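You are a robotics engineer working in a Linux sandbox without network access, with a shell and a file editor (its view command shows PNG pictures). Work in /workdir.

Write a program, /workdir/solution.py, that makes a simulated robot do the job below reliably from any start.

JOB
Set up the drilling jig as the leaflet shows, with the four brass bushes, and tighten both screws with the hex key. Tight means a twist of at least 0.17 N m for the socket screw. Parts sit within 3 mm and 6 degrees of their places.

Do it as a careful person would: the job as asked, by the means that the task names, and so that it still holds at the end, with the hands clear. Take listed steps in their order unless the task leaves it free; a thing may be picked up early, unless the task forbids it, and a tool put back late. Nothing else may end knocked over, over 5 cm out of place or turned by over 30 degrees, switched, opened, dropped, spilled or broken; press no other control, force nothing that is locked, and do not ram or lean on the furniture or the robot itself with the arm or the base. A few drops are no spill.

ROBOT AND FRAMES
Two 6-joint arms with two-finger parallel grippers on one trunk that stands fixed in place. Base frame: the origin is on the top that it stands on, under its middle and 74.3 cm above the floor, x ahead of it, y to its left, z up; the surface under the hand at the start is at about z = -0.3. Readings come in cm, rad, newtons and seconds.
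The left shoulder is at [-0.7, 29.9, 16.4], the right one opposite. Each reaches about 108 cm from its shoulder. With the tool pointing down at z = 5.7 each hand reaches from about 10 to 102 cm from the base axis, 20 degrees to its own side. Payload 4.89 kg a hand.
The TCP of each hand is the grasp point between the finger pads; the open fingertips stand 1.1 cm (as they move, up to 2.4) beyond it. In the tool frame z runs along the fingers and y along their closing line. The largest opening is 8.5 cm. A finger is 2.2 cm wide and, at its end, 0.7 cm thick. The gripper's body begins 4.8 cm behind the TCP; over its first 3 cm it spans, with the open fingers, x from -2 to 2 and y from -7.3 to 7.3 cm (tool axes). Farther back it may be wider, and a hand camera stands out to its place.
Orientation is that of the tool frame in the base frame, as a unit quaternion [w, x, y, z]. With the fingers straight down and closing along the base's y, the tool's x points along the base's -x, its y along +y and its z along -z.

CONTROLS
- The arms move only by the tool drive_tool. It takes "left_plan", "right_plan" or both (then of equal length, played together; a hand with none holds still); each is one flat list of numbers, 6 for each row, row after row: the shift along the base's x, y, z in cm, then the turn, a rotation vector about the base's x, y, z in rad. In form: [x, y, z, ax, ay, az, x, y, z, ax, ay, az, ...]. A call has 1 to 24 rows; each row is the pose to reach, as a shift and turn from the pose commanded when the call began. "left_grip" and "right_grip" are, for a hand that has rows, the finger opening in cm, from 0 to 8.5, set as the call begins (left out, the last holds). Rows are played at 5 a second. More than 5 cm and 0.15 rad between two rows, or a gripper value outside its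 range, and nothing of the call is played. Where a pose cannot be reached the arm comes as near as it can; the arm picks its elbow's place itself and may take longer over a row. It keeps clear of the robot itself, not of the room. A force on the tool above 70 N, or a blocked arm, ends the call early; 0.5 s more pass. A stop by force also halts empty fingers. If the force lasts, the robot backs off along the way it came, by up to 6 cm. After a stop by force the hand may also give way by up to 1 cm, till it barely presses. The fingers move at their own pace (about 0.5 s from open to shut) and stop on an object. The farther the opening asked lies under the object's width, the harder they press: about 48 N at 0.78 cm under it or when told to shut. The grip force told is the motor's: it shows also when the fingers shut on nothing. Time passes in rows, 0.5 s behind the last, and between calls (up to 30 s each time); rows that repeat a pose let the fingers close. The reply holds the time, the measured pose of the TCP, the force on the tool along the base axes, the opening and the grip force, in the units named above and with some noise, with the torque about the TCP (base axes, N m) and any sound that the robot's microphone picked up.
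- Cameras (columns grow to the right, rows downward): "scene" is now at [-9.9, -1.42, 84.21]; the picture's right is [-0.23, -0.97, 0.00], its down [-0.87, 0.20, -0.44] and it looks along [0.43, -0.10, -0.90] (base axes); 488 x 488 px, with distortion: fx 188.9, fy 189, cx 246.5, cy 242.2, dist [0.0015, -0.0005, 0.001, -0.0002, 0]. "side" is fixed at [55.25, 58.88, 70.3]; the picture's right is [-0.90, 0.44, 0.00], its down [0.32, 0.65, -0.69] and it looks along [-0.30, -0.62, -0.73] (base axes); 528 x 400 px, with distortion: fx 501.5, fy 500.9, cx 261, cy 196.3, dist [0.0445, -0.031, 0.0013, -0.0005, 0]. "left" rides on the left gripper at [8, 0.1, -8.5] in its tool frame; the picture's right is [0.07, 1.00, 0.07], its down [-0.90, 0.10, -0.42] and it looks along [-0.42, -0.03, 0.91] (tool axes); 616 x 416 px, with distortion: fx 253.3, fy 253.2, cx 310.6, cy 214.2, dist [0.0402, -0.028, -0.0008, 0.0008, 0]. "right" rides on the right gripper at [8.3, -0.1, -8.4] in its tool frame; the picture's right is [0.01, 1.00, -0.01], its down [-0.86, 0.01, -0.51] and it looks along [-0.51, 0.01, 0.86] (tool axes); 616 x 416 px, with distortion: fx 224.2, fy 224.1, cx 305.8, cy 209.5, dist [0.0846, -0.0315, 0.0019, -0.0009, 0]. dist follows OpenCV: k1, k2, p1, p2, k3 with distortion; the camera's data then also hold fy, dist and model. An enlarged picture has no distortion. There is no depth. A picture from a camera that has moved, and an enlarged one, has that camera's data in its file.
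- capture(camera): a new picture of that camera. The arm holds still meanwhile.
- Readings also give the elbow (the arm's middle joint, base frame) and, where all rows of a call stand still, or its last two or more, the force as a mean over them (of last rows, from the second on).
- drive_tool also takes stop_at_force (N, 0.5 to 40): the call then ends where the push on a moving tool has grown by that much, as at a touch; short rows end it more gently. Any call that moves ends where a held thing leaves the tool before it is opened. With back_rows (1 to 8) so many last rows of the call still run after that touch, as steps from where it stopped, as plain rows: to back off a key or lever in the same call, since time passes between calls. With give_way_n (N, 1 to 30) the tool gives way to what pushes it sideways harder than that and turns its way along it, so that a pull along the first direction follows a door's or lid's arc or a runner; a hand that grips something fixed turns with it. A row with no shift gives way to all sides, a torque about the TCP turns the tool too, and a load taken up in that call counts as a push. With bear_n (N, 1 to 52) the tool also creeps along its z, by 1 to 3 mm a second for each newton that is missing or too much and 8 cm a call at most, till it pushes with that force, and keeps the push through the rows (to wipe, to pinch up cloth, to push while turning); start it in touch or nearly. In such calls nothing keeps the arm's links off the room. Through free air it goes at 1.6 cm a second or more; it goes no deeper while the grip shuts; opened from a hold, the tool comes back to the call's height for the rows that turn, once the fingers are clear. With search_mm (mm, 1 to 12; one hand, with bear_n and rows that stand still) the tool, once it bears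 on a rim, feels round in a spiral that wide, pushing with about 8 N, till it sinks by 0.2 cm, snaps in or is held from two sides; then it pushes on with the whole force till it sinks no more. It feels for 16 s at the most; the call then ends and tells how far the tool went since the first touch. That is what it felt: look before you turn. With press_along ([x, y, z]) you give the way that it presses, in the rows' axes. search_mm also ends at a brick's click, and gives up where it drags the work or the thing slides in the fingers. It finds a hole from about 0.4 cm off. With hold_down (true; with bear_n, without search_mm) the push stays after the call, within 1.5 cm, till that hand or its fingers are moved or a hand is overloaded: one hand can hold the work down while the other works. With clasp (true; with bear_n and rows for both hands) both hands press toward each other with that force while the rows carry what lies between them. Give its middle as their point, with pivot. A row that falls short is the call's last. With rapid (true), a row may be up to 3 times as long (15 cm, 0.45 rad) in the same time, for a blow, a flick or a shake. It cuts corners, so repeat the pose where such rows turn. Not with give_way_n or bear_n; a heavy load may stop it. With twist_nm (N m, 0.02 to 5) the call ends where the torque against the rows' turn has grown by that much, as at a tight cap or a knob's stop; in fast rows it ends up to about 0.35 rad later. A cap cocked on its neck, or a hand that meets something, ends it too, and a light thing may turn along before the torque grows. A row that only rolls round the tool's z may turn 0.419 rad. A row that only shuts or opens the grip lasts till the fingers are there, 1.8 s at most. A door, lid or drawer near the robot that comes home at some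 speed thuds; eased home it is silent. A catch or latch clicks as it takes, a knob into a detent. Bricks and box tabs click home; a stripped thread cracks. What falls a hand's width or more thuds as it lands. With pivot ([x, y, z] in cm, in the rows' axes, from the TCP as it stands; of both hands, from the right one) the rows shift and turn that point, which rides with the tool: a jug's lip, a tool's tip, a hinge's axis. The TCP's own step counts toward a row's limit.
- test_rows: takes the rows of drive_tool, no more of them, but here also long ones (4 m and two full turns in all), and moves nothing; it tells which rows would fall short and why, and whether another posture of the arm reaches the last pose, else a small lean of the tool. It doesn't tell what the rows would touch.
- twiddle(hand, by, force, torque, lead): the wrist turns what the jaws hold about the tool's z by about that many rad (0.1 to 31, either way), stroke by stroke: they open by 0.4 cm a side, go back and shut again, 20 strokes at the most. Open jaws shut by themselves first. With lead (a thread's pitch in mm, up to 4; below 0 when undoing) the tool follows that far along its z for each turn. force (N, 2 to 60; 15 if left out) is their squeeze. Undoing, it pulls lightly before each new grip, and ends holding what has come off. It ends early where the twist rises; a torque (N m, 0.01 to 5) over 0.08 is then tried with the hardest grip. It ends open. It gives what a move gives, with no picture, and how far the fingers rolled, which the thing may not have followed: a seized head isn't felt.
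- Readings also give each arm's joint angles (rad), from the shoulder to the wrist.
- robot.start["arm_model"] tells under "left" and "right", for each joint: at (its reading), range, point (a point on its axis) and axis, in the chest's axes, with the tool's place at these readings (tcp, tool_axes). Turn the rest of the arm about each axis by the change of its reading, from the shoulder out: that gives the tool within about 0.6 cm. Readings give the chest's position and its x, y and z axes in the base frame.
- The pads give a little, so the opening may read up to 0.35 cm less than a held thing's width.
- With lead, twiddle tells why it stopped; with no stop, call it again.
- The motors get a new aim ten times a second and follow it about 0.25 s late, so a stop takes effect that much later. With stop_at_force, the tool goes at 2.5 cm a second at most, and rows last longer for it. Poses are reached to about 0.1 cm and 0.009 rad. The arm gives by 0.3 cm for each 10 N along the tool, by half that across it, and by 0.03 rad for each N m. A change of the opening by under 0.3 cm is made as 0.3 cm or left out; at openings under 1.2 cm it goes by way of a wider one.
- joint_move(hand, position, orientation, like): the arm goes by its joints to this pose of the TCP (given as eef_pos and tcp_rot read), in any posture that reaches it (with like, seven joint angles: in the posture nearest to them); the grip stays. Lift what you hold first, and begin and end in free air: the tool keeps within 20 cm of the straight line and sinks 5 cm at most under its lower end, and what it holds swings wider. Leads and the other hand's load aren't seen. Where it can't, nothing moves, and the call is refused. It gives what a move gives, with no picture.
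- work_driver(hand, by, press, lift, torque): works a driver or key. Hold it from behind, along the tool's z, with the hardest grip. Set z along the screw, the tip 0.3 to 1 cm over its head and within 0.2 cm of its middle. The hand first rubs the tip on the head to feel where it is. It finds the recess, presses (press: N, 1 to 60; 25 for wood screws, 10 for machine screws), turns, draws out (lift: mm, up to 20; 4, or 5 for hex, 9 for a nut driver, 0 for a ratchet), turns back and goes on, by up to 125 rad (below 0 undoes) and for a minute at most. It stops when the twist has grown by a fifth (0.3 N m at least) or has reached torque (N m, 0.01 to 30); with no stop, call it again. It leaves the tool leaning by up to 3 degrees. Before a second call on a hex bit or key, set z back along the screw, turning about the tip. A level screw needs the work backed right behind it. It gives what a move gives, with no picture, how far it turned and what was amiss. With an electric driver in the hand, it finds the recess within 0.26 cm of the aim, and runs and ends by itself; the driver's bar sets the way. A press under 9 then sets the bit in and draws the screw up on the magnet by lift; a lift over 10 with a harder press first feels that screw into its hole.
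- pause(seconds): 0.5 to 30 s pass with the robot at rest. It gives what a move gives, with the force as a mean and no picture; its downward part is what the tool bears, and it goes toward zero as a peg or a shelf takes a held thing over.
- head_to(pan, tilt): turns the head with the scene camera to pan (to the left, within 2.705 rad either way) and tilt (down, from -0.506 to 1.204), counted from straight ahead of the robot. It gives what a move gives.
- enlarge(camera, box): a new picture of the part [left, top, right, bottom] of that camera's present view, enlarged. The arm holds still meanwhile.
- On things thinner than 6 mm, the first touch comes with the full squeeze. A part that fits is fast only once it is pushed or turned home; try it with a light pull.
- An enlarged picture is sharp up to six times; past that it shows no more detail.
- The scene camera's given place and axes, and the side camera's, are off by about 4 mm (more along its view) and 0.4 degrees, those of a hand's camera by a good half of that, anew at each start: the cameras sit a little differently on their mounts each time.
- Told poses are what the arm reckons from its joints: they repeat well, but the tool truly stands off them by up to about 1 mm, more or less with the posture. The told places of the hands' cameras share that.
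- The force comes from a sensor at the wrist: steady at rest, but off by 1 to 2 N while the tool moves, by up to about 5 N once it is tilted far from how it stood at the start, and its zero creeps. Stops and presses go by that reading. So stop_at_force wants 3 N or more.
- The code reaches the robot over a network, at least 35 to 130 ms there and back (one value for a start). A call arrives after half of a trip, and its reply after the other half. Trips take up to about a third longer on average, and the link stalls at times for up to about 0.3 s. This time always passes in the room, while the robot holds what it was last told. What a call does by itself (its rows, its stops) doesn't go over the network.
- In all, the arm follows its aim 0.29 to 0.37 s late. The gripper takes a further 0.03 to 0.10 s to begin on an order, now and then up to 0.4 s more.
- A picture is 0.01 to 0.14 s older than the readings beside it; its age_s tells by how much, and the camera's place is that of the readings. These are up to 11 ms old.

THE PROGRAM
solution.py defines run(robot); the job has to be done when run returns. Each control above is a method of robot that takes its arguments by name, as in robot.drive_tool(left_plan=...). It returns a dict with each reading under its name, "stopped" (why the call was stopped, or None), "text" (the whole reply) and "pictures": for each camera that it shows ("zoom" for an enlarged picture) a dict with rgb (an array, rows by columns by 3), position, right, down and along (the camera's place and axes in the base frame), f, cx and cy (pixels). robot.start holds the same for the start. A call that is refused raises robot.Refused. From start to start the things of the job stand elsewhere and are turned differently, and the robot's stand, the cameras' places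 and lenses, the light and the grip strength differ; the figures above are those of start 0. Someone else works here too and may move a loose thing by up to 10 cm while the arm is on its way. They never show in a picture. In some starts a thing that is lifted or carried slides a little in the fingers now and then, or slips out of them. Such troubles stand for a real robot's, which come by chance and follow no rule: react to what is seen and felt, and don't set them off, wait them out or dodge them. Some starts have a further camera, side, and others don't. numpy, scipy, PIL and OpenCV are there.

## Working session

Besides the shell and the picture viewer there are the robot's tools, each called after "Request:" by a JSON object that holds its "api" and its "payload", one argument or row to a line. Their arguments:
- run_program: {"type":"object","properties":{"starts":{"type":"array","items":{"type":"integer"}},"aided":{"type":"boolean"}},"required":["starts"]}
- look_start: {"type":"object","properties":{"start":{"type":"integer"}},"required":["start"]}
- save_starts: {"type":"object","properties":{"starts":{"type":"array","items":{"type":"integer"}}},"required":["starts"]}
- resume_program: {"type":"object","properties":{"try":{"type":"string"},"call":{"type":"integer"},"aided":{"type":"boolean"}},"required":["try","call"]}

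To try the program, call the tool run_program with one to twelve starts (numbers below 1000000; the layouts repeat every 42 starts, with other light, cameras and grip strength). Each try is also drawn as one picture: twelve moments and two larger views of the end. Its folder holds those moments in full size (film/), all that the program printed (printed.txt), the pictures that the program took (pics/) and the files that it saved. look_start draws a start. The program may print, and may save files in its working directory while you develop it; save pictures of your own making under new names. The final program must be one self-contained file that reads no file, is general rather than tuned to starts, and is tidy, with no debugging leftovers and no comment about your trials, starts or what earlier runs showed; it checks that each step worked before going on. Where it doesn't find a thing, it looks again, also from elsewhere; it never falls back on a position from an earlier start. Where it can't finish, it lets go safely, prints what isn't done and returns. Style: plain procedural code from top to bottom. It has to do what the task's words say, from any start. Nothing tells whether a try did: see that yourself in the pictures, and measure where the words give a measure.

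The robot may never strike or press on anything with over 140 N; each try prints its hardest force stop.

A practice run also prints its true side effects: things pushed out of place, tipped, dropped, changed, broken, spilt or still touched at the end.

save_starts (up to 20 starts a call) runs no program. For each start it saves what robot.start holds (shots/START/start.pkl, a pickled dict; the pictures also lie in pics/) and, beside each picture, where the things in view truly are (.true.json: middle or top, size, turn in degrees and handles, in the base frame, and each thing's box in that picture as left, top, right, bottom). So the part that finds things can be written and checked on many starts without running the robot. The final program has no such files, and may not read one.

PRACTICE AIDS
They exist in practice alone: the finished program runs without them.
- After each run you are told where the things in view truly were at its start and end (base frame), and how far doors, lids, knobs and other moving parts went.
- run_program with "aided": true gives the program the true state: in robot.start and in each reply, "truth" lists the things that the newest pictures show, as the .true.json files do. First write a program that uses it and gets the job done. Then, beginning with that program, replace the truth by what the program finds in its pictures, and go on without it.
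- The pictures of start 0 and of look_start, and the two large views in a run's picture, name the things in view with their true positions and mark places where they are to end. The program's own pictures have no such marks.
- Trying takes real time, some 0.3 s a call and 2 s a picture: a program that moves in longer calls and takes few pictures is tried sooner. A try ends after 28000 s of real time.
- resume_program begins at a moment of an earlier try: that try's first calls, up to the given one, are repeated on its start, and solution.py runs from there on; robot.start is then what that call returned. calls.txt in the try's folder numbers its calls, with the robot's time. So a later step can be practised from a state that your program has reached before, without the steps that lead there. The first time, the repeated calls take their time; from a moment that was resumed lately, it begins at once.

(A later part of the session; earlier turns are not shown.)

```bash
cd /workdir && cat src/d_arm.py src/e_finding.py
```

```text
# ---------------------------------------------------------------- the arms

SHOULDER = np.array([6.0, -42.0, 16.4])
MIRROR = {"right": np.array([1, 1, 1]), "left": np.array([1, -1, 1])}
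UPPER_ARM, FOREARM, WRIST_OFFSET, WRIST_LINK, TOOL_LENGTH = 42.5, 39.2, 13.4, 10.0, 24.2
JOINT_LOW = np.array([-2.9, -1.55, 0.25, -1.08, 0.35, -2.98])
JOINT_HIGH = np.array([2.9, 1.85, 2.75, 4.68, 2.65, 2.98])
JOINT_LEVERS = np.array([60, 60, 50, 30, 25, 12])
PARKED = np.array([1.57, 0.04, 0.33, 1.9, 2.41, 0.0])
UPRIGHT = np.array([0, 0, 0.37, 0.37, np.pi / 2, 0])
MAST = [peg(0, 0, -2, 8, 9.5), box((-2, 0, 8.5), (17, 5.5, 3)), capsule((0, 0, 10), (-13, 0, 78), 2.2)]
FEET = [peg(6, y, *part) for y in (-42, 42) for part in ((-2, 4, 15.5), (4, 23, 13))]
BASE_PLATES = [box((6, y, -0.5), (20, 20, 1)) for y in (-42, 42)]
HEAD = capsule((-13, -4, 84), (-13, 4, 84), 9)
BODY_GAP = 3.3
LINK_RADII = np.array([6, 5, 5.5, 3.8, 4, 4, 4, 4])
LINK_BALLS = np.array([3, 10, 3, 12, 4, 4, 3, 3])


def arm_links(hand, q):
    """The tool's poses and the ends of the links, for rows of joint angles."""
    q = np.atleast_2d(q).T[:, :, None]
    out = np.cos(q[0]) * X + np.sin(q[0]) * Y
    side = np.cross(UP, out)
    pitch = q[1] + q[2] - q[3]
    upper, fore, link, normal = (np.sin(a) * out + np.cos(a) * UP for a in (q[1], q[1] + q[2], pitch + np.pi / 2, pitch))
    z = side * np.cos(q[4]) - normal * np.sin(q[4])
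    x = -link * np.cos(q[5]) - np.cross(z, link) * np.sin(q[5])
    elbow = SHOULDER + 0.7 * side + UPPER_ARM * upper
    first = elbow + FOREARM * fore
    second = first + (WRIST_OFFSET - 0.7) * side
    wrist = second + WRIST_LINK * link
    ends = [(SHOULDER + 3.8 * side, SHOULDER + 15.8 * side), (SHOULDER + 13.8 * side, SHOULDER + 13.8 * side + 40 * upper),
            (elbow + 2 * side, elbow + 14 * side), (elbow, first), (first - 2 * side, second),
            (second - link, wrist + link), (wrist - 2 * z, wrist + 6 * z), (wrist + 8 * z, wrist + 15 * z)]
    x, z, tcp = (v * MIRROR[hand] for v in (x, z, wrist + TOOL_LENGTH * z))
    T = np.tile(np.eye(4), (len(tcp), 1, 1))
    T[:, :3] = np.stack([x, np.cross(z, x), z, tcp], 2)
    return T, np.array(ends).transpose(2, 0, 1, 3) * MIRROR[hand]


def joints_for(hand, T):
    """Joint angles for tool poses; not a number where a pose is out of reach."""
    T = np.reshape(T, (-1, 4, 4))
    x, z, tcp = (T[:, :3, k] * MIRROR[hand] for k in (0, 2, 3))
    wrist = tcp - TOOL_LENGTH * z - SHOULDER
    with np.errstate(invalid="ignore"):
        radial = np.sqrt(wrist[:, 0] ** 2 + wrist[:, 1] ** 2 - WRIST_OFFSET ** 2)
        swing = np.arctan2(wrist[:, 1], wrist[:, 0]) - np.arctan2(WRIST_OFFSET, radial)
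        out = np.outer(np.cos(swing), X) + np.outer(np.sin(swing), Y)
        pitch = np.arctan2(-(z * out).sum(1), -z[:, 2])
        link = np.cos(pitch)[:, None] * out - np.outer(np.sin(pitch), UP)
        r, h = radial - WRIST_LINK * np.cos(pitch), wrist[:, 2] + WRIST_LINK * np.sin(pitch)
        bend = np.arccos((r * r + h * h - UPPER_ARM ** 2 - FOREARM ** 2) / (2 * UPPER_ARM * FOREARM))
        lean = np.arctan2(r, h) - np.arctan2(FOREARM * np.sin(bend), UPPER_ARM + FOREARM * np.cos(bend))
        q = np.stack([swing, lean, bend, (lean + bend - pitch + 1.3) % (2 * np.pi) - 1.3, np.arccos((z * np.cross(UP, out)).sum(1)),
                      np.arctan2(-(x * np.cross(z, link)).sum(1), -(x * link).sum(1))], 1)
    q[~(np.all((q > JOINT_LOW) & (q < JOINT_HIGH), 1) & (radial > 8))] = np.nan
    return q


def fingertip(opening):
    """How far the fingertips stand beyond the TCP."""
    return np.sqrt(5.75 ** 2 - (opening / 2 - 0.55) ** 2) - 3.3


def hand_balls(opening):
    """The gripper and its camera as rows of centre and radius in the tool frame."""
    tip, half = fingertip(opening), opening / 2
    finger = [(x, half + 0.72, tip - 0.75 - z, 0.72) for x in (-0.42, 0.42) for z in (0, 0.8, 1.6, 2.4)]
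    finger += [(x, half + y, tip - 0.1, 0.1) for x in (-1.02, 1.02) for y in (0.1, 0.7)]
    finger += [(0, half + 1.3, tip - 4.6, 1.6), (0, half / 2 + 2.6, tip - 7, 2.5), (0, half / 4 + 4.6, -8, 2.5)]
    finger = np.array(finger)
    return np.vstack([finger, finger * [1, -1, 1, 1], [(0, 0, -7.5, 3), (5.5, 0, -11.5, 2), (8.7, 0, -9.5, 2.8)]])


def thing_balls(thing):
    balls = []
    for solid in solids_of(thing):
        half = solid.half + solid.pad
        radius = half[0] if solid.round else half.min()
        spans = [np.linspace(-h, h, int(1.6 + 1.6 * h / radius)) for h in np.maximum(half - radius, 0)]
        balls += [(*apply(solid.T, p), radius) for p in itertools.product(*spans)]
    return np.array(balls)


def arm_solids(hand, q):
    T, ends = arm_links(hand, q)
    hand = box((2.5, 0, -5), (16, 15, 15))
    return [capsule(a, b, r) for (a, b), r in zip(ends[0], LINK_RADII)] + [hand._replace(T=T[0] @ hand.T)]


def finger_solids(arm):
    tip, half = fingertip(arm.opening), arm.opening / 2
    parts = [part for side in (-1, 1) for part in (box((0, side * (half + 0.75), tip - 2), (2.3, 1.6, 4.1)),
                                                   box((0, side * (half + 1.5), tip - 7), (3.4, 3.6, 6.4)))]
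    return [part._replace(T=arm.T @ part.T) for part in parts + [box((0, 0, -9), (4, 15, 8.4))]]


def gaps_to(solids, centres, radii):
    """For rows of balls, the distance of each from the nearest solid (6 at the most)."""
    gaps = np.full(centres.shape[:2], 6.0)
    middle = centres.mean(0)
    spread = norm(centres - middle, axis=2).max(0) + radii + 6
    for solid in solids:
        near = distance(solid, middle) < spread
        if near.any():
            gaps[:, near] = np.minimum(gaps[:, near], distance(solid, centres[:, near]) - radii[near])
    return gaps


def clearance(world, arm, q, balls, spare=(), close_work=False):
    """For each row of joint angles, how far the arm and the balls that ride on its tool keep off everything.

    The other arm is taken as parked. In close work a small gap at the fingertips counts as a large one.
    """
    result = np.full(len(q), -9.0)
    valid = ~np.isnan(q[:, 0])
    if not valid.any():
        return result
    T, ends = arm_links(arm.hand, q[valid])
    links = np.concatenate([np.linspace(ends[:, k, 0], ends[:, k, 1], n, axis=1) for k, n in enumerate(LINK_BALLS)], 1)
    centres = np.concatenate([links, balls[:, :3] @ T[:, :3, :3].transpose(0, 2, 1) + T[:, None, :3, 3]], 1)
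    radii = np.r_[np.repeat(LINK_RADII, LINK_BALLS), balls[:, 3]]
    link = np.repeat(np.arange(9), [*LINK_BALLS, len(balls)])
    outer, large = link >= 3, radii > 1.2
    weight = np.where(close_work & ~large, 6, 1)
    parked = arm_solids(HANDS[arm.hand == "left"], PARKED)
    gaps = [gaps_to(world.room + MAST + solids_around(world, arm.held, *spare), centres, radii) * weight,
            (centres[:, :, 2] - radii - world.floor) * weight ** 2,
            3 * (gaps_to(FEET, centres[:, outer], radii[outer]) - np.where(large[outer], BODY_GAP, 0.7 * BODY_GAP)),
            3 * (gaps_to([HEAD] + parked, centres, radii) - BODY_GAP)]
    for near, far, gap in ((link <= 1, large & (link >= 5), 4), (link == 3, large & (link >= 7), 2.5)):
        apart = norm(centres[:, near, None] - centres[:, None, far], axis=3) - radii[near, None] - radii[far]
        gaps.append(3 * (apart.min(1) - gap))
    result[valid] = np.hstack(gaps).min(1)
    return result


def route(world, arm, goal, balls):
    """Joint waypoints from where the arm is to the goal, clear of everything; None if there are none."""
    ends = np.array([arm.q, goal])
    poses = arm_links(arm.hand, ends)[0]
    needed = np.minimum(clearance(world, arm, ends, balls) - 0.2, 2.5)

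    def is_clear(a, b):
        q = np.linspace(a, b, int(norm((b - a) * JOINT_LEVERS) / 1.5) + 2)
        from_ends = norm((q[:, None] - ends) * JOINT_LEVERS, axis=2)
        same_posture = np.abs(joints_for(arm.hand, arm_links(arm.hand, q[1:])[0]) - q[1:]).max() < 0.01
        return same_posture and np.all(clearance(world, arm, q, balls) > np.minimum((needed + 0.05 * from_ends).min(1), 2.5))

    if is_clear(*ends):
        return ends
    above = joints_for(arm.hand, [raised(T, h) for T in poses for h in (6, 14, 26, 40)])
    share, detour = world.random.random((400, 1)), world.random.uniform(0.1, 1.1, (400, 1))
    lift = np.nan_to_num(above[[3, 7]] - ends) / 2
    between = (ends[0] + detour * lift[0]) * share + (goal + detour * lift[1]) * (1 - share) + detour * world.random.normal(0, 0.45, (400, 6))
    swung = [(swing, *q[1:]) for swing in (*ends[:, 0], 0, 0.7) for q in (UPRIGHT, PARKED)]
    extra = np.vstack([above, swung, *arm.trail[-12:], np.clip(between, JOINT_LOW + 0.05, JOINT_HIGH - 0.05)])
    nodes = np.vstack([ends, extra[clearance(world, arm, extra, balls) > min(needed.min() + 1, 2.5)][:100]])
    cost = norm((nodes[:, None] - nodes) * JOINT_LEVERS, axis=2) ** 1.2 + 40
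    if arm.held:
        cost += np.maximum(arm_links(arm.hand, nodes)[0][:, 2, 3] - poses[:, 2, 3].max(), 0) ** 2 / 2
    checked = set()
    for _ in range(400):
        length, following = dijkstra(cost, indices=1, return_predecessors=True)
        if np.isinf(length[0]):
            break
        path = [0]
        while path[-1] != 1:
            a, b = path[-1], following[path[-1]]
            if (a, b) not in checked and not is_clear(nodes[a], nodes[b]):
                cost[a, b] = cost[b, a] = np.inf
                cost[[a, b]] += 15
                break
            checked.add((a, b))
            path.append(b)
        else:
            return nodes[path]
    return None


# ---------------------------------------------------------------- finding things in pictures

# How a thing can lie on a flat top, the usual way first: the height of its middle, and its turn.
RESTS = {"jig": [(JIG_TOP, 0 * X)], "holder": [(2.0, 0 * X)], "leaflet": [(0.0, 0 * X)], "plate": [(0.6, 0 * X)],
         "fence": [(0.7, 0 * X), (1.6, np.pi / 2 * X)], "stop": [(0.8, 0 * X), (1.1, np.pi / 2 * Y)],
         "screw": [(0.51, 1.47 * Y)], "key": [(0.65, 1.5 * X)],
         "bush": [(0.8, np.pi / 2 * Y), (1.15, 0 * X), (1.15, np.pi * Y)]}
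CERTAIN = 0.2
TABLE_BACK = -7


def merit(thing):
    return thing.match * min(2.5 * thing.seen, thing.seen + 0.5, 1)


def blueness(view, points):
    tone = sample(view.tone, project(view.lens, view.T, points))
    return tone[..., 2] - tone[..., 0]


def stands_out(screw, view):
    """A seated screw is a grey head with plain blue plate all round it; a loose one is greyer than the table on both sides."""
    if screw.seat:
        ring = np.array([apply(spin(a), X) for a in np.arange(36) * np.pi / 18])
        head, plate = (apply(screw.T, screw.scale * (radius * ring + height * UP)) for radius, height in ((0.47, 2.1), (1.3, 1.0)))
        plate = plate[in_sight(view, plate + 0.4 * UP, screw.screens) & in_sight(view, plate, solids_of(screw), 0.15)]
        if len(plate) < 8:
            return False
        bluer = np.sort(blueness(view, plate)) - np.median(blueness(view, head))
        return np.median(bluer) > 0.12 and bluer[1] > 0.3 * np.median(bluer)
    across = np.outer([-0.9, -0.2, -0.1, 0, 0.1, 0.2, 0.9], unit(np.cross(screw.T[:3, 2], screw.T[:3, 3] - view.eye)))
    grey = blueness(view, thing_balls(screw)[:, None, :3] + across)
    greyer = np.median(grey[:, 1:-1].mean(1, keepdims=True) - grey[:, [0, -1]], 0) > 0.03
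    return greyer.any() and all(greyer | hidden(screw.T[:3, 3] + across[[0, -1]], view.eye, screw.screens, 0.4))


def threaded(screw, view):
    """Tells whether the brightness along the shank ripples at the pitch of the thread."""
    facing, along = unit(apply(inv(screw.T), view.eye) * (1, 1, 0)), np.arange(-1.8, 1.2, 0.02)
    lines = np.array([0.38 * apply(spin(a), facing) for a in np.arcsin(np.linspace(-1, 1, 13))])[:, None] + np.outer(along, UP)
    light = sample(view.rgb.mean(2, dtype="f4"), project(view.lens, view.T, apply(screw.T, screw.scale * lines)))
    ripple = np.tanh((2 * light[:, 3:-3] - light[:, 6:] - light[:, :-6]) / 10)
    waves = np.exp(2j * np.pi * np.outer(along[3:-3], np.linspace(0.975, 1.025, 5) / THREAD_PITCH))
    share = 2 * np.abs(ripple @ waves) ** 2 / len(waves) / ((ripple ** 2).sum(1, keepdims=True) + 1)
    return share.mean(0).max() > 0.12


def right_colour(thing, view):
    if thing.kind == "screw":
        return stands_out(thing, view)
    inside = thing_balls(thing)
    inside = inside[inside[:, 3] == inside[0, 3], :3]
    points = np.vstack([inside + 0.55 * side + 0.6 * UP for side in (X, -X, Y, -Y)])
    red, green, blue = np.median(sample(view.tone, project(view.lens, view.T, points)), 0)
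    glares = max(red, green) > np.log(225)
    return {"plate": blue - red > 0.12, "stop": red - green > 0.22, "fence": abs(red - blue) < 0.35,
            "key": green - blue > 0.35, "bush": glares or (red - blue > 0.38 and green - blue > 0.21)}.get(thing.kind, True)


def evidence(thing, view):
    """How well a picture bears a thing out: above 0 it is credible, above CERTAIN beyond doubt."""
    coloured = right_colour(thing, view)
    if thing.kind == "screw" and not thing.seat:
        model = new_thing("screw", pose(-thing.T[:3, 3] * (1, 1, 0)) @ thing.T, thing.scale)
        blob = likely_blobs(model, view, thing.T[:3, 3], (0, 0), thing.screens, 1, [0])[0][0]
        return (merit(thing) + blob + 0.2 * coloured + 0.4 * threaded(thing, view) - 0.75) / 2
    return merit(thing) - {"screw": 0.4, "key": 0.45, "bush": 0.55, "holder": 0.55}.get(thing.kind, 0.6) - (not coloured)


def credible(things, view, least=0.0):
    """The things that a picture bears out, the likeliest first."""
    rated = [(evidence(thing, view), thing) for thing in things if thing.T[0, 3] > TABLE_BACK]
    return [thing for rate, thing in sorted(rated, key=lambda pair: -pair[0] - 0.15 * bool(pair[1].seat)) if rate > least]


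def reversed_thing(thing):
    return new_thing(thing.kind, stepped(thing.T, np.r_[0 * UP, np.pi * UP]), thing.scale)


def matches(model, view, centre, half, screens, count=4, size_play=0.0, yaws=None):
    """The poses at which a resting model fits a picture, the best first."""
    shape = SHAPES[model.kind]
    if yaws is None:
        yaws = np.arange(0, 2 * np.pi, min(2 * shape.step / max(solid.half.max() for solid in shape.solids), 0.2))
    found = [fit(new_thing(model.kind, T, model.scale), [view], [0.5, 0.5, 0.05, 0, 0, 0.08], screens, reach=1.5 * shape.step, size_play=size_play)
             for T in likely_places(model, view, centre, half, screens, count, yaws)]
    return sorted(found, key=merit, reverse=True)


def resting(kind, scale, level, way=0):
    height, turn = RESTS[kind][way]
    return new_thing(kind, pose((level + height * scale) * UP, turn), scale)


def apart(things, spacing):
    """Keeps, of things that lie closer together than the spacing, only the first."""
    kept = []
    for thing in things:
        if all(norm(thing.T[:3, 3] - other.T[:3, 3]) > spacing for other in kept):
            kept.append(thing)
    return kept


def seated(kind, seat):
    thing = new_thing(kind, seat_pose(seat), seat.support.scale)
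    thing.seat = seat
    return thing


def fit_freely(thing, view, screens):
    """Fits a thing that may lean on something."""
    for reach in (0.9, 0.4):
        thing = fit(thing, [view], [0.5, 0.5, 0.8, 0.15, 0.15, 0.1], screens, reach=reach)
    return thing


def find_on_table(world, kind, view, centre, half, spare=(), least=0.0):
    """Things of this kind that lie on the table as usual within the given part of a picture, the likeliest first."""
    model, screens = resting(kind, world.scale, world.floor), solids_around(world, *spare) + world.room * (kind == "screw")
    found = matches(model, view, centre, half, screens, (8 if kind == "holder" else 4) * (2 if max(half) > 30 else 1))
    if kind == "screw":
        blobs = [new_thing(kind, T, world.scale) for _, T in likely_blobs(model, view, centre, half, screens, 8, np.arange(32) * np.pi / 16)]
        found += [fit(guess, [view], [0.3, 0.3, 0.05, 0, 0, 0.08], screens, reach=0.25) for guess in blobs + list(map(reversed_thing, blobs))]
    found = credible(found, view, least)
    if kind == "holder":
        found.sort(key=lambda holder: not right_colour(seated("key", *seats_on(holder, "key")), view))
    return apart(found, 2.5)


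def find_in_seat(world, kind, view, seat, spare=()):
    """Fits a thing that is taken to sit in a seat; the key may lean in its hole and be turned."""
    guess, screens = seated(kind, seat), solids_around(world, *spare)
    if kind == "key":
        found = max((fit(new_thing(kind, guess.T @ spin(turn), guess.scale), [view], [0.04, 0.04, 0.04, 0.04, 0.04, 0.08], screens,
                         guess.T @ pose(-3.8 * UP), reach) for turn in (0, -0.25, 0.25) for reach in (0.4, 0.9)), key=merit)
    else:
        found = fit(guess, [view], [0.12, 0.12, 0.08, 0, 0, 0 if kind in ("screw", "bush") else 0.01], screens, reach=0.25)
    found.seat = seat
    return found


def find(world, kind, view, centre, half, spare=()):
    """Things of this kind in part of a picture, however they lie and on whatever, the likeliest first."""
    found = find_on_table(world, kind, view, centre, half, spare)
    if kind != "holder" and not (found and evidence(found[0], view) > CERTAIN):
        screens = solids_around(world, *spare)
        near = [t for t in world.things if t.kind in ("jig", "holder", "plate") and t not in spare and norm(t.T[:3, 3] - centre) < max(half) + 14]
        tops = [(world.floor, centre, half)] + [(t.T[2, 3] + solids_of(t)[0].half[2], t.T[:3, 3], (11, 11)) for t in near]
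        for (level, middle, size), way in itertools.product(tops, range(len(RESTS[kind]))):
            guesses = matches(resting(kind, world.scale, level, way), view, middle, size, screens)
            feet = np.array([(*guess.T[:2, 3], level) for guess in guesses])
            borne = (level == world.floor) | (np.abs(np.min([distance(solid, feet) for solid in screens], 0)) < 0.2)
            found += list(itertools.compress(guesses, borne))
            if kind not in ("screw", "bush"):
                found += [thing for thing in (fit_freely(guess, view, screens) for guess in guesses[:2]) if merit(thing) > merit(guesses[0]) + 0.1]
        found += [find_in_seat(world, kind, view, seat, spare) for t in near for seat in seats_on(t, kind) if occupant(world, seat) in (None, *spare)]
    return apart(credible(found, view), 2.5)


def table_edge(world, views, heading):
    """A wall along the clearest straight change of colour, looking from the jig in the given direction."""
    best = 0, None
    for turn in np.arange(-0.2, 0.21, 0.02):
        frame = world.jig.T @ pose(-JIG_TOP * UP, (heading + turn) * UP)
        grid = apply(frame, grid_over((55, 0), (32, 45), 0.5)[:, ::4])
        jumps, counts = 0, 20
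        for view in views:
            tone = sample(view.tone, project(view.lens, view.T, grid))
            seen = in_sight(view, grid.reshape(-1, 3), solids_around(world), 2).reshape(grid.shape[:2]) & (grid[..., 0] > -5)
            seen = seen[3:] & seen[:-3]
            jumps = jumps + (np.clip(tone[3:] - tone[:-3], -0.15, 0.15) * seen[..., None]).sum(1)
            counts = counts + seen.sum(1)
        score = norm(jumps - 0.7 * jumps.mean(1, keepdims=True), axis=1) / counts
        spans = apply(inv(frame), grid[:-3, 0])[:, 0] + 0.75
        score[spans < apply(inv(frame), [item.T[:3, 3] for item in world.things + FEET])[:, 0].max() + 4] = 0
        if score.max() >= best[0]:
            best = score.max(), frame @ pose((spans[score.argmax()] + 50) * X)
    return Solid(best[1], np.array([50, 300, 300]), False, 0.0)


def clutter(world, view):
    """Boxes round whatever else stands on the table."""
    grid = grid_over((30, world.jig.T[1, 3]), (32, 110), 0.5)
    slope = np.hypot(*(norm(s, axis=2) for s in view.slopes))
    points = grid.reshape(-1, 3)
    open_table = in_sight(view, points, solids_around(world) + BASE_PLATES, 2) & (np.min([distance(s, points) for s in world.room], 0) > 3)
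    marks = (sample(slope, project(view.lens, view.T, grid)) > 0.11) & open_table.reshape(grid.shape[:2])
    marks = cv2.morphologyEx(marks.astype("u1"), cv2.MORPH_CLOSE, np.ones((9, 9)))
    boxes = []
    for contour in cv2.findContours(marks, cv2.RETR_EXTERNAL, cv2.CHAIN_APPROX_SIMPLE)[0]:
        (j, i), (width, length), angle = cv2.minAreaRect(contour)
        if cv2.contourArea(contour) > 200:
            boxes.append(box(grid[0, 0] + (i / 2, j / 2, 0), (length / 2 + 1, width / 2 + 1, 24), -np.radians(angle) * UP))
    return boxes
```

```bash
cd /workdir && cat src/f_moving.py src/g_looking.py
```

```text
# ---------------------------------------------------------------- moving

class Trouble(Exception):
    """A step did not go as expected; looking again and repeating it may help."""


def read(world, reply):
    for arm in world.arms:
        w, *xyz = reply[arm.hand + "_tcp_rot"]
        arm.T = pose(reply[arm.hand + "_eef_pos"], Rotation.from_quat([*xyz, w]).as_rotvec())
        arm.q = np.delete(reply[arm.hand + "_joint angles"], 2)
        arm.opening = min(reply[arm.hand + "_opening"], 8.5)
        arm.twist = reply[arm.hand + "_torque"][2]
        if arm.held:
            arm.held.T = arm.T @ arm.grip
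    return reply


def plan_for(arm, poses):
    return {arm.hand + "_plan": np.concatenate([step_between(arm.aim, T) for T in poses]).tolist()}


def drive(world, arm, poses, **options):
    """Plays poses as rows. Rows count from the pose last commanded, so that is kept track of as the arm's aim."""
    reply = read(world, world.robot.drive_tool(**plan_for(arm, poses), **options))
    miss = step_between(poses[-1], arm.T)
    arrived = not reply["stopped"] and "bear_n" not in options and norm(miss) < 0.15
    arm.aim = stepped(poses[-1], miss / 4) if arrived else arm.T
    return reply


def straight(A, B, stride=2.0):
    step = step_between(A, B)
    count = min(int(max(norm(step[:3]) / stride, norm(step[3:]) / 0.1)) + 1, 23)
    return [stepped(A, step * k / count) for k in range(1, count + 1)]


def follow(world, arm, poses):
    for first in range(0, len(poses), 23):
        part = poses[first:first + 23]
        verdict = world.robot.test_rows(**plan_for(arm, part))["text"]
        if "fall short" in verdict:
            raise Trouble(verdict)
        reply = drive(world, arm, part + part[-1:])
        if reply["stopped"] or norm(step_between(arm.T, part[-1])) > 1:
            raise Trouble(reply["stopped"] or "the arm fell short")


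def shift_to(world, arm, T):
    follow(world, arm, straight(arm.T, T))


def feel_to(world, arm, T, force=8, stride=0.5):
    """Goes straight to a pose but stops at a touch; tells whether it got there."""
    return not drive(world, arm, straight(arm.T, T, stride), stop_at_force=force)["stopped"]


def set_fingers(world, arm, opening):
    drive(world, arm, [arm.aim] * 3, **{arm.hand + "_grip": float(np.clip(opening, 0, 8.5))})


def joint_rows(hand, waypoints, pace=1.0):
    rows = []
    for a, b in zip(waypoints, waypoints[1:]):
        T = arm_links(hand, np.linspace(a, b, 31))[0]
        steps = np.array([step_between(A, B) for A, B in zip(T, T[1:])])
        count = int(30 / pace * max(norm(steps[:, :3], axis=1).max() / 4, norm(steps[:, 3:], axis=1).max() / 0.125)) + 1
        rows += list(arm_links(hand, np.linspace(a, b, count + 1)[1:])[0])
    return rows


def load_balls(thing, grip):
    return thing_balls(new_thing(thing.kind, grip, thing.scale))


def tool_balls(arm):
    return np.vstack([hand_balls(arm.opening)] + ([load_balls(arm.held, arm.grip)] if arm.held else []))


def travel(world, arm, q):
    """Takes an arm to a posture by a clear way, slowly if it carries something."""
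    for _ in range(0 if np.isnan(q).any() else 4):
        waypoints = route(world, arm, q, tool_balls(arm))
        if waypoints is not None:
            arm.trail += list(waypoints[1:])
            return follow(world, arm, joint_rows(arm.hand, waypoints, 0.55 if arm.held else 1))
    raise Trouble("no clear way for the arm")


def fold_up(world, arm):
    """Takes an arm up over its own foot, before anything is known about the room."""
    upright = np.r_[arm.q[0], UPRIGHT[1:5], arm.q[5]]
    inward = np.r_[max(arm.q[0], 0.2), upright[1:5], 0]
    folded = np.r_[max(arm.q[0], 0.7), PARKED[1:]]
    lifted = raised(arm.T, 8)
    follow(world, arm, straight(arm.T, lifted, 4) + straight(lifted, arm_links(arm.hand, upright)[0][0], 4)
           + joint_rows(arm.hand, [upright, inward, folded, PARKED]))


def park(world, *arms):
    for arm in arms:
        if np.abs(arm.q - PARKED).max() > 0.1:
            travel(world, arm, PARKED)


# ---------------------------------------------------------------- looking

def scene_view(world, picture):
    robot = MAST + FEET + [solid for arm in world.arms for solid in arm_solids(arm.hand, arm.q)]
    return new_view(picture, screens=robot)


def sharp_picture(world, wide):
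    """The middle of the table as one picture, put together from enlarged parts of the scene camera's view."""
    lens, size = wide.lens, np.array(wide.rgb.shape[1::-1])
    corners = np.clip(project(lens, wide.T, world.middle + [(x, y, 0) for x in (-32, 30) for y in (-58, 58)]), 0, size)
    tile = size * max(int(np.ceil(size[0] / 6)), int(lens["f"] * size[0] / 1000)) // size[0]
    count = np.minimum(np.ceil(np.ptp(corners, axis=0) / tile - 0.3), size // tile).astype(int)
    first = np.clip((corners.min(0) + corners.max(0) - count * tile) / 2, 0, size - count * tile).astype(int)
    whole = None
    for index in map(np.array, np.ndindex(*count)):
        part = world.robot.enlarge(camera="scene", box=np.r_[first + tile * index, first + tile * (index + 1)].tolist())["pictures"]["zoom"]
        height, width, _ = part["rgb"].shape
        whole = whole or dict(part, rgb=np.tile(part["rgb"], (count[1], count[0], 1)))
        (left, top), k = index * (width, height), whole["f"] / part["f"]
        warp = np.array([[k, 0, whole["cx"] - left - k * part["cx"]], [0, k, whole["cy"] - top - k * part["cy"]]])
        whole["rgb"][top:top + height, left:left + width] = cv2.warpAffine(part["rgb"], warp, (width, height), borderMode=cv2.BORDER_REPLICATE)
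    return whole


def hand_view(world, arm, centre=None, radius=99):
    """A picture from a hand's camera, enlarged round the given place."""
    size = np.array(arm.lens["rgb"].shape[1::-1])
    camera = arm.T @ arm.camera
    share = 1 if centre is None else max(2 * radius * arm.lens["f"] / max(apply(inv(camera), centre)[2], 5) / size[1], 1 / 5)
    if share > 0.9:
        picture = world.robot.capture(camera=arm.hand)["pictures"][arm.hand]
    else:
        corner = np.clip(project(arm.lens, camera, centre) - share * size / 2, 0, (1 - share) * size)
        picture = world.robot.enlarge(camera=arm.hand, box=np.r_[corner, corner + share * size].astype(int).tolist())["pictures"]["zoom"]
    return new_view(picture, arm.mount, finger_solids(arm) + MAST + FEET)


def viewpoints(world, arm, targets, span, lean=0.5):
    """Clear postures in which the hand's camera faces a target from about the given distance, and its poses there."""
    turns = Rotation.from_euler("zxy", world.random.uniform(-1, 1, (len(targets), 3)) * [np.pi, lean, lean] + [0, 0, np.pi])
    poses = np.tile(np.eye(4), (len(targets), 1, 1))
    poses[:, :3, :3] = turns.as_matrix()
    poses[:, :3, 3] = targets - turns.apply(apply(arm.camera, np.outer(span * world.random.uniform(1, 1.3, len(targets)), (0, -0.1, 1))))
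    q = joints_for(arm.hand, poses)
    clear = clearance(world, arm, q, tool_balls(arm)) > 3
    return q[clear], poses[clear] @ arm.camera


def good_viewpoints(world, arm, thing, span):
    q, cameras = viewpoints(world, arm, np.tile(thing.T[:3, 3], (500, 1)), span)
    points = thing_balls(thing)[:, :3]
    points = points[::len(points) // 20 + 1] + 0.7 * UP
    screens = solids_around(world, thing) + MAST + FEET
    screens = [solid for solid in screens if distance(solid, thing.T[:3, 3]) < span]
    shown = np.array([1 - hidden(points, camera[:3, 3], screens).mean() for camera in cameras[:120]])
    if thing.kind == "screw" and not thing.seat:
        shown *= norm(np.cross(unit(cameras[:120, :3, 3] - thing.T[:3, 3]), thing.T[:3, 2]), axis=1) ** 3
    good = np.flatnonzero(shown > max(0.8 * shown.max(initial=0), 0.3))
    return q[good], cameras[good]


def calibrate(world, arm):
    """Finds how the hand's camera sits on its mount by looking at one large thing from near and far and all sides.

    The first time, this also gives the size of the parts and the height of the table.
    """
    large = [thing for thing in world.things if thing.kind in ("jig", "plate", "fence", "holder")]
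    for thing in sorted(large, key=lambda thing: (not (thing.kind == "plate" and thing.seat), thing is not world.jig)):
        stations = [good_viewpoints(world, arm, thing, span) for span in (32, 16)]
        if min(len(q) for q, _ in stations) >= 8:
            break
    else:
        raise Trouble(f"the {arm.hand} hand reaches nothing to check its camera on")
    first = not any(other.calibrated for other in world.arms)
    screens, views = solids_around(world, thing), []
    arm.mount = np.eye(4)
    for q, cameras in stations * 4:
        change = norm(cameras[:, None, :3, :3] - [view.T[:3, :3] for view in views or [arm]], axis=(2, 3))
        travel(world, arm, q[np.argmax(change.min(1) - 3 * np.maximum(change[:, -1] - 1.3, 0))])
        views.append(hand_view(world, arm, thing.T[:3, 3], 12))
        if len(views) == 1:
            model = resting(thing.kind, world.scale, thing.T[2, 3] - RESTS[thing.kind][0][0] * world.scale)
            found = max(fit(thing, views, [0.5, 0.5, 0.05, 0, 0, 0.03], screens, reach=0.5),
                        *matches(model, views[0], thing.T[:3, 3], (11, 11), screens, size_play=0.03), key=merit)
            found.scale = world.scale
        found = fit(found, views, [0.5, 0.5, 0.4 if first else 0.05, 0, 0, 0.03], screens, reach=0.5, size_play=0.02 * first, mount_play=1)
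        arm.mount = arm.mount @ found.mount
        for view in views:
            view.T = view.T @ found.mount
            view.eye = view.T[:3, 3]
    log("   cal", brief(found), "%.4f" % found.scale, step_between(np.eye(4), arm.mount) * [1, 1, 1, 57, 57, 57])
    if found.match < 0.5:
        raise Trouble(f"the {arm.hand} camera's pictures don't agree")
    thing.T, arm.calibrated = found.T, True
    if first:
        floor = found.T[2, 3] - RESTS[thing.kind][0][0] * found.scale
        for other in world.things:
            if other.kind != "leaflet":
                other.T, other.scale = other.T if other is thing else raised(other.T, floor - world.floor), found.scale
        world.scale, world.floor = found.scale, floor


def make_ready(world, arm):
    park(world, *(other for other in world.arms if other is not arm))
    world.arms.sort(key=lambda other: other is not arm)
    if not arm.calibrated:
        calibrate(world, arm)


def look_at(world, thing, span=20):
    """Brings a hand's camera to where it sees the thing well, and tells which arm that is."""
    for arm in world.arms:
        q, _ = good_viewpoints(world, arm, thing, span)
        if len(q) >= 3:
            make_ready(world, arm)
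            travel(world, arm, q[np.argmin(norm((q - arm.q) * JOINT_LEVERS, axis=1))])
            return arm
    forget(world, thing)
    raise Trouble(f"no hand can look at the {thing.kind}")


def move_thing(world, thing, T):
    thing.T = T
    for other in world.things:
        if other.seat and other.seat.support is thing and thing.kind == "holder":
            other.T = seat_pose(other.seat)


def add_thing(world, thing):
    world.things.append(thing)
    world.room[2:] = [solid for solid in world.room[2:] if distance(solid, thing.T[:3, 3]) > -1 or solid.half[:2].max() > extent(thing) + 2]
    if thing.kind == "holder" and not any(other.kind == "key" for other in world.things):
        world.things.append(seated("key", *seats_on(thing, "key")))
    return thing


def forget(world, thing):
    if thing in world.things:
        world.last_seen[thing.kind] = thing.T[:3, 3]
    world.things = [other for other in world.things if other is not thing and not (other.seat and other.seat.support is thing)]


def refresh(world, view, things):
    """Checks in a picture that loose things are still where they were, and follows those that have been moved."""
    for thing in things:
        found = fit(thing, [view], [0.3, 0.3, 0.03, 0, 0, 0.05], solids_around(world, thing), reach=0.25)
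        if found.seen < 0.45 or norm(thing.T[:3, 3] - view.eye) > 38:
            continue
        if evidence(found, view) < CERTAIN:
            found = next(iter(credible([found] + find(world, thing.kind, view, thing.T[:3, 3], (12, 12), [thing])[:1], view)), None)
        if found:
            twin = SHAPES[thing.kind].turns == 2 and found.T[:3, 0] @ thing.T[:3, 0] < 0
            move_thing(world, thing, found.T @ spin(np.pi * twin))
            thing.seat = found.seat
        else:
            forget(world, thing)


def loose_things(world, *kinds):
    held = [arm.held for arm in world.arms]
    return [t for t in world.things if t.kind not in ("jig", "leaflet") and not t.seat and t not in held and (not kinds or t.kind in kinds)]


def examine(world, thing):
    """Makes sure from close by what a thing is and how it lies."""
    view = hand_view(world, look_at(world, thing, 14 + extent(thing)), thing.T[:3, 3], extent(thing) + 2)
    least = CERTAIN if thing.kind == "screw" else CERTAIN / 2
    for found in find(world, thing.kind, view, thing.T[:3, 3], (3, 3), [thing]):
        if found.seat or evidence(found, view) > least:
            move_thing(world, thing, found.T)
            thing.seat = found.seat
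            return thing
    forget(world, thing)
    raise Trouble(f"the {thing.kind} is not where it was seen")


def search_by_hand(world, kind, looks):
    """Goes over the table with the hands' cameras, first where the scene camera can't see."""
    cells = grid_over(world.middle, (34, 66), 2).reshape(-1, 3) + (world.floor + 0.5) * UP
    screens = solids_around(world) + MAST + FEET + world.room
    cells = cells[np.min([distance(solid, cells) for solid in screens], 0) > 0.6]
    behind_leaflet = hidden(cells, world.overview.eye, [s for t in world.things if t.kind == "leaflet" for s in solids_of(t)])
    unseen = ~in_sight(world.overview, cells, solids_around(world), 1.5) & ~behind_leaflet
    doubt = np.where(unseen, 1, 0.06) * np.exp(-(norm(cells - world.jig.T[:3, 3], axis=1) / 55) ** 4)
    if kind in world.last_seen:
        doubt += 5 * np.exp(-(norm((cells - world.last_seen.pop(kind))[:, :2], axis=1) / 12) ** 2)
    for _ in range(looks):
        options = []
        for rank, arm in enumerate(world.arms):
            q, cameras = viewpoints(world, arm, world.random.choice(cells, 200, p=doubt / doubt.sum()), 30)
            for posture, camera in zip(q[:25], cameras):
                pixels = project(arm.lens, camera, cells)
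                shown = np.all(np.abs(pixels - (arm.lens["cx"], arm.lens["cy"] - 0.1 * arm.lens["f"])) < np.array([0.55, 0.33]) * arm.lens["f"], 1)
                shown[shown] = ~hidden(cells[shown], camera[:3, 3], screens, 0.5) & (norm(cells[shown] - camera[:3, 3], axis=1) < 45)
                options.append((doubt[shown].sum() / (1 + rank), arm, posture, shown))
        _, arm, posture, shown = max(options, key=lambda option: option[0])
        make_ready(world, arm)
        travel(world, arm, posture)
        view = hand_view(world, arm, apply(arm.T @ arm.camera, (0, -3, 30)), 14 if kind in ("screw", "bush", "stop") else 99)
        guesses = []
        for rough in find(world, kind, view, cells[shown].mean(0), (26, 26))[:3]:
            enlarged = hand_view(world, arm, rough.T[:3, 3], extent(rough) + 2)
            guesses += credible(find(world, kind, enlarged, rough.T[:3, 3], (3, 3)), enlarged, CERTAIN / 3)[:1]
        for guess in guesses:
            with contextlib.suppress(Trouble):
                return examine(world, guess)
        doubt[shown] *= 0.1
    raise Trouble(f"no {kind} is to be seen")


def survey(world):
    """Finds the leaflets, the jig, the loose things and the walls with the scene camera."""
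    at_start = scene_view(world, world.robot.start["pictures"]["scene"])
    for arm in world.arms:
        fold_up(world, arm)
    wide = scene_view(world, world.robot.capture(camera="scene")["pictures"]["scene"])
    world.middle = np.array([28, wide.eye[1] - wide.T[1, 2] * wide.eye[2] / wide.T[2, 2], 0])
    boards = [board for scale in np.arange(0.98, 1.15, 0.03) for board in
              matches(resting("leaflet", scale, world.floor), wide, world.middle + (28, 25, 0), (25, 85), [], 6, 0.03, np.arange(-2.2, -0.9, 0.06))]
    world.things = apart([board for board in sorted(boards, key=merit, reverse=True) if merit(board) > 0.7], 30)
    world.overview = scene_view(world, sharp_picture(world, wide))
    world.jig = max((jig for scale in (0.945, 1, 1.055) for jig in
                     matches(resting("jig", scale, world.floor), world.overview, world.middle, (24, 48), solids_around(world), 4, 0.03)), key=merit)
    if evidence(world.jig, world.overview) < 0:
        raise Trouble("the jig is not to be seen")
    world.scale = world.jig.scale
    world.things.append(world.jig)
    for kind in ("holder", "plate", "fence", "stop"):
        for thing in (find_on_table(world, kind, world.overview, world.middle, (32, 64))
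                      or find_on_table(world, kind, at_start, world.middle, (32, 64)))[:1]:
            add_thing(world, thing)
    world.room = [table_edge(world, [wide, at_start], heading) for heading in (0, np.pi / 2)]
    world.room += clutter(world, wide)
    world.things += find_on_table(world, "screw", world.overview, world.middle, (32, 64), least=CERTAIN / 1.5)[:2]
```

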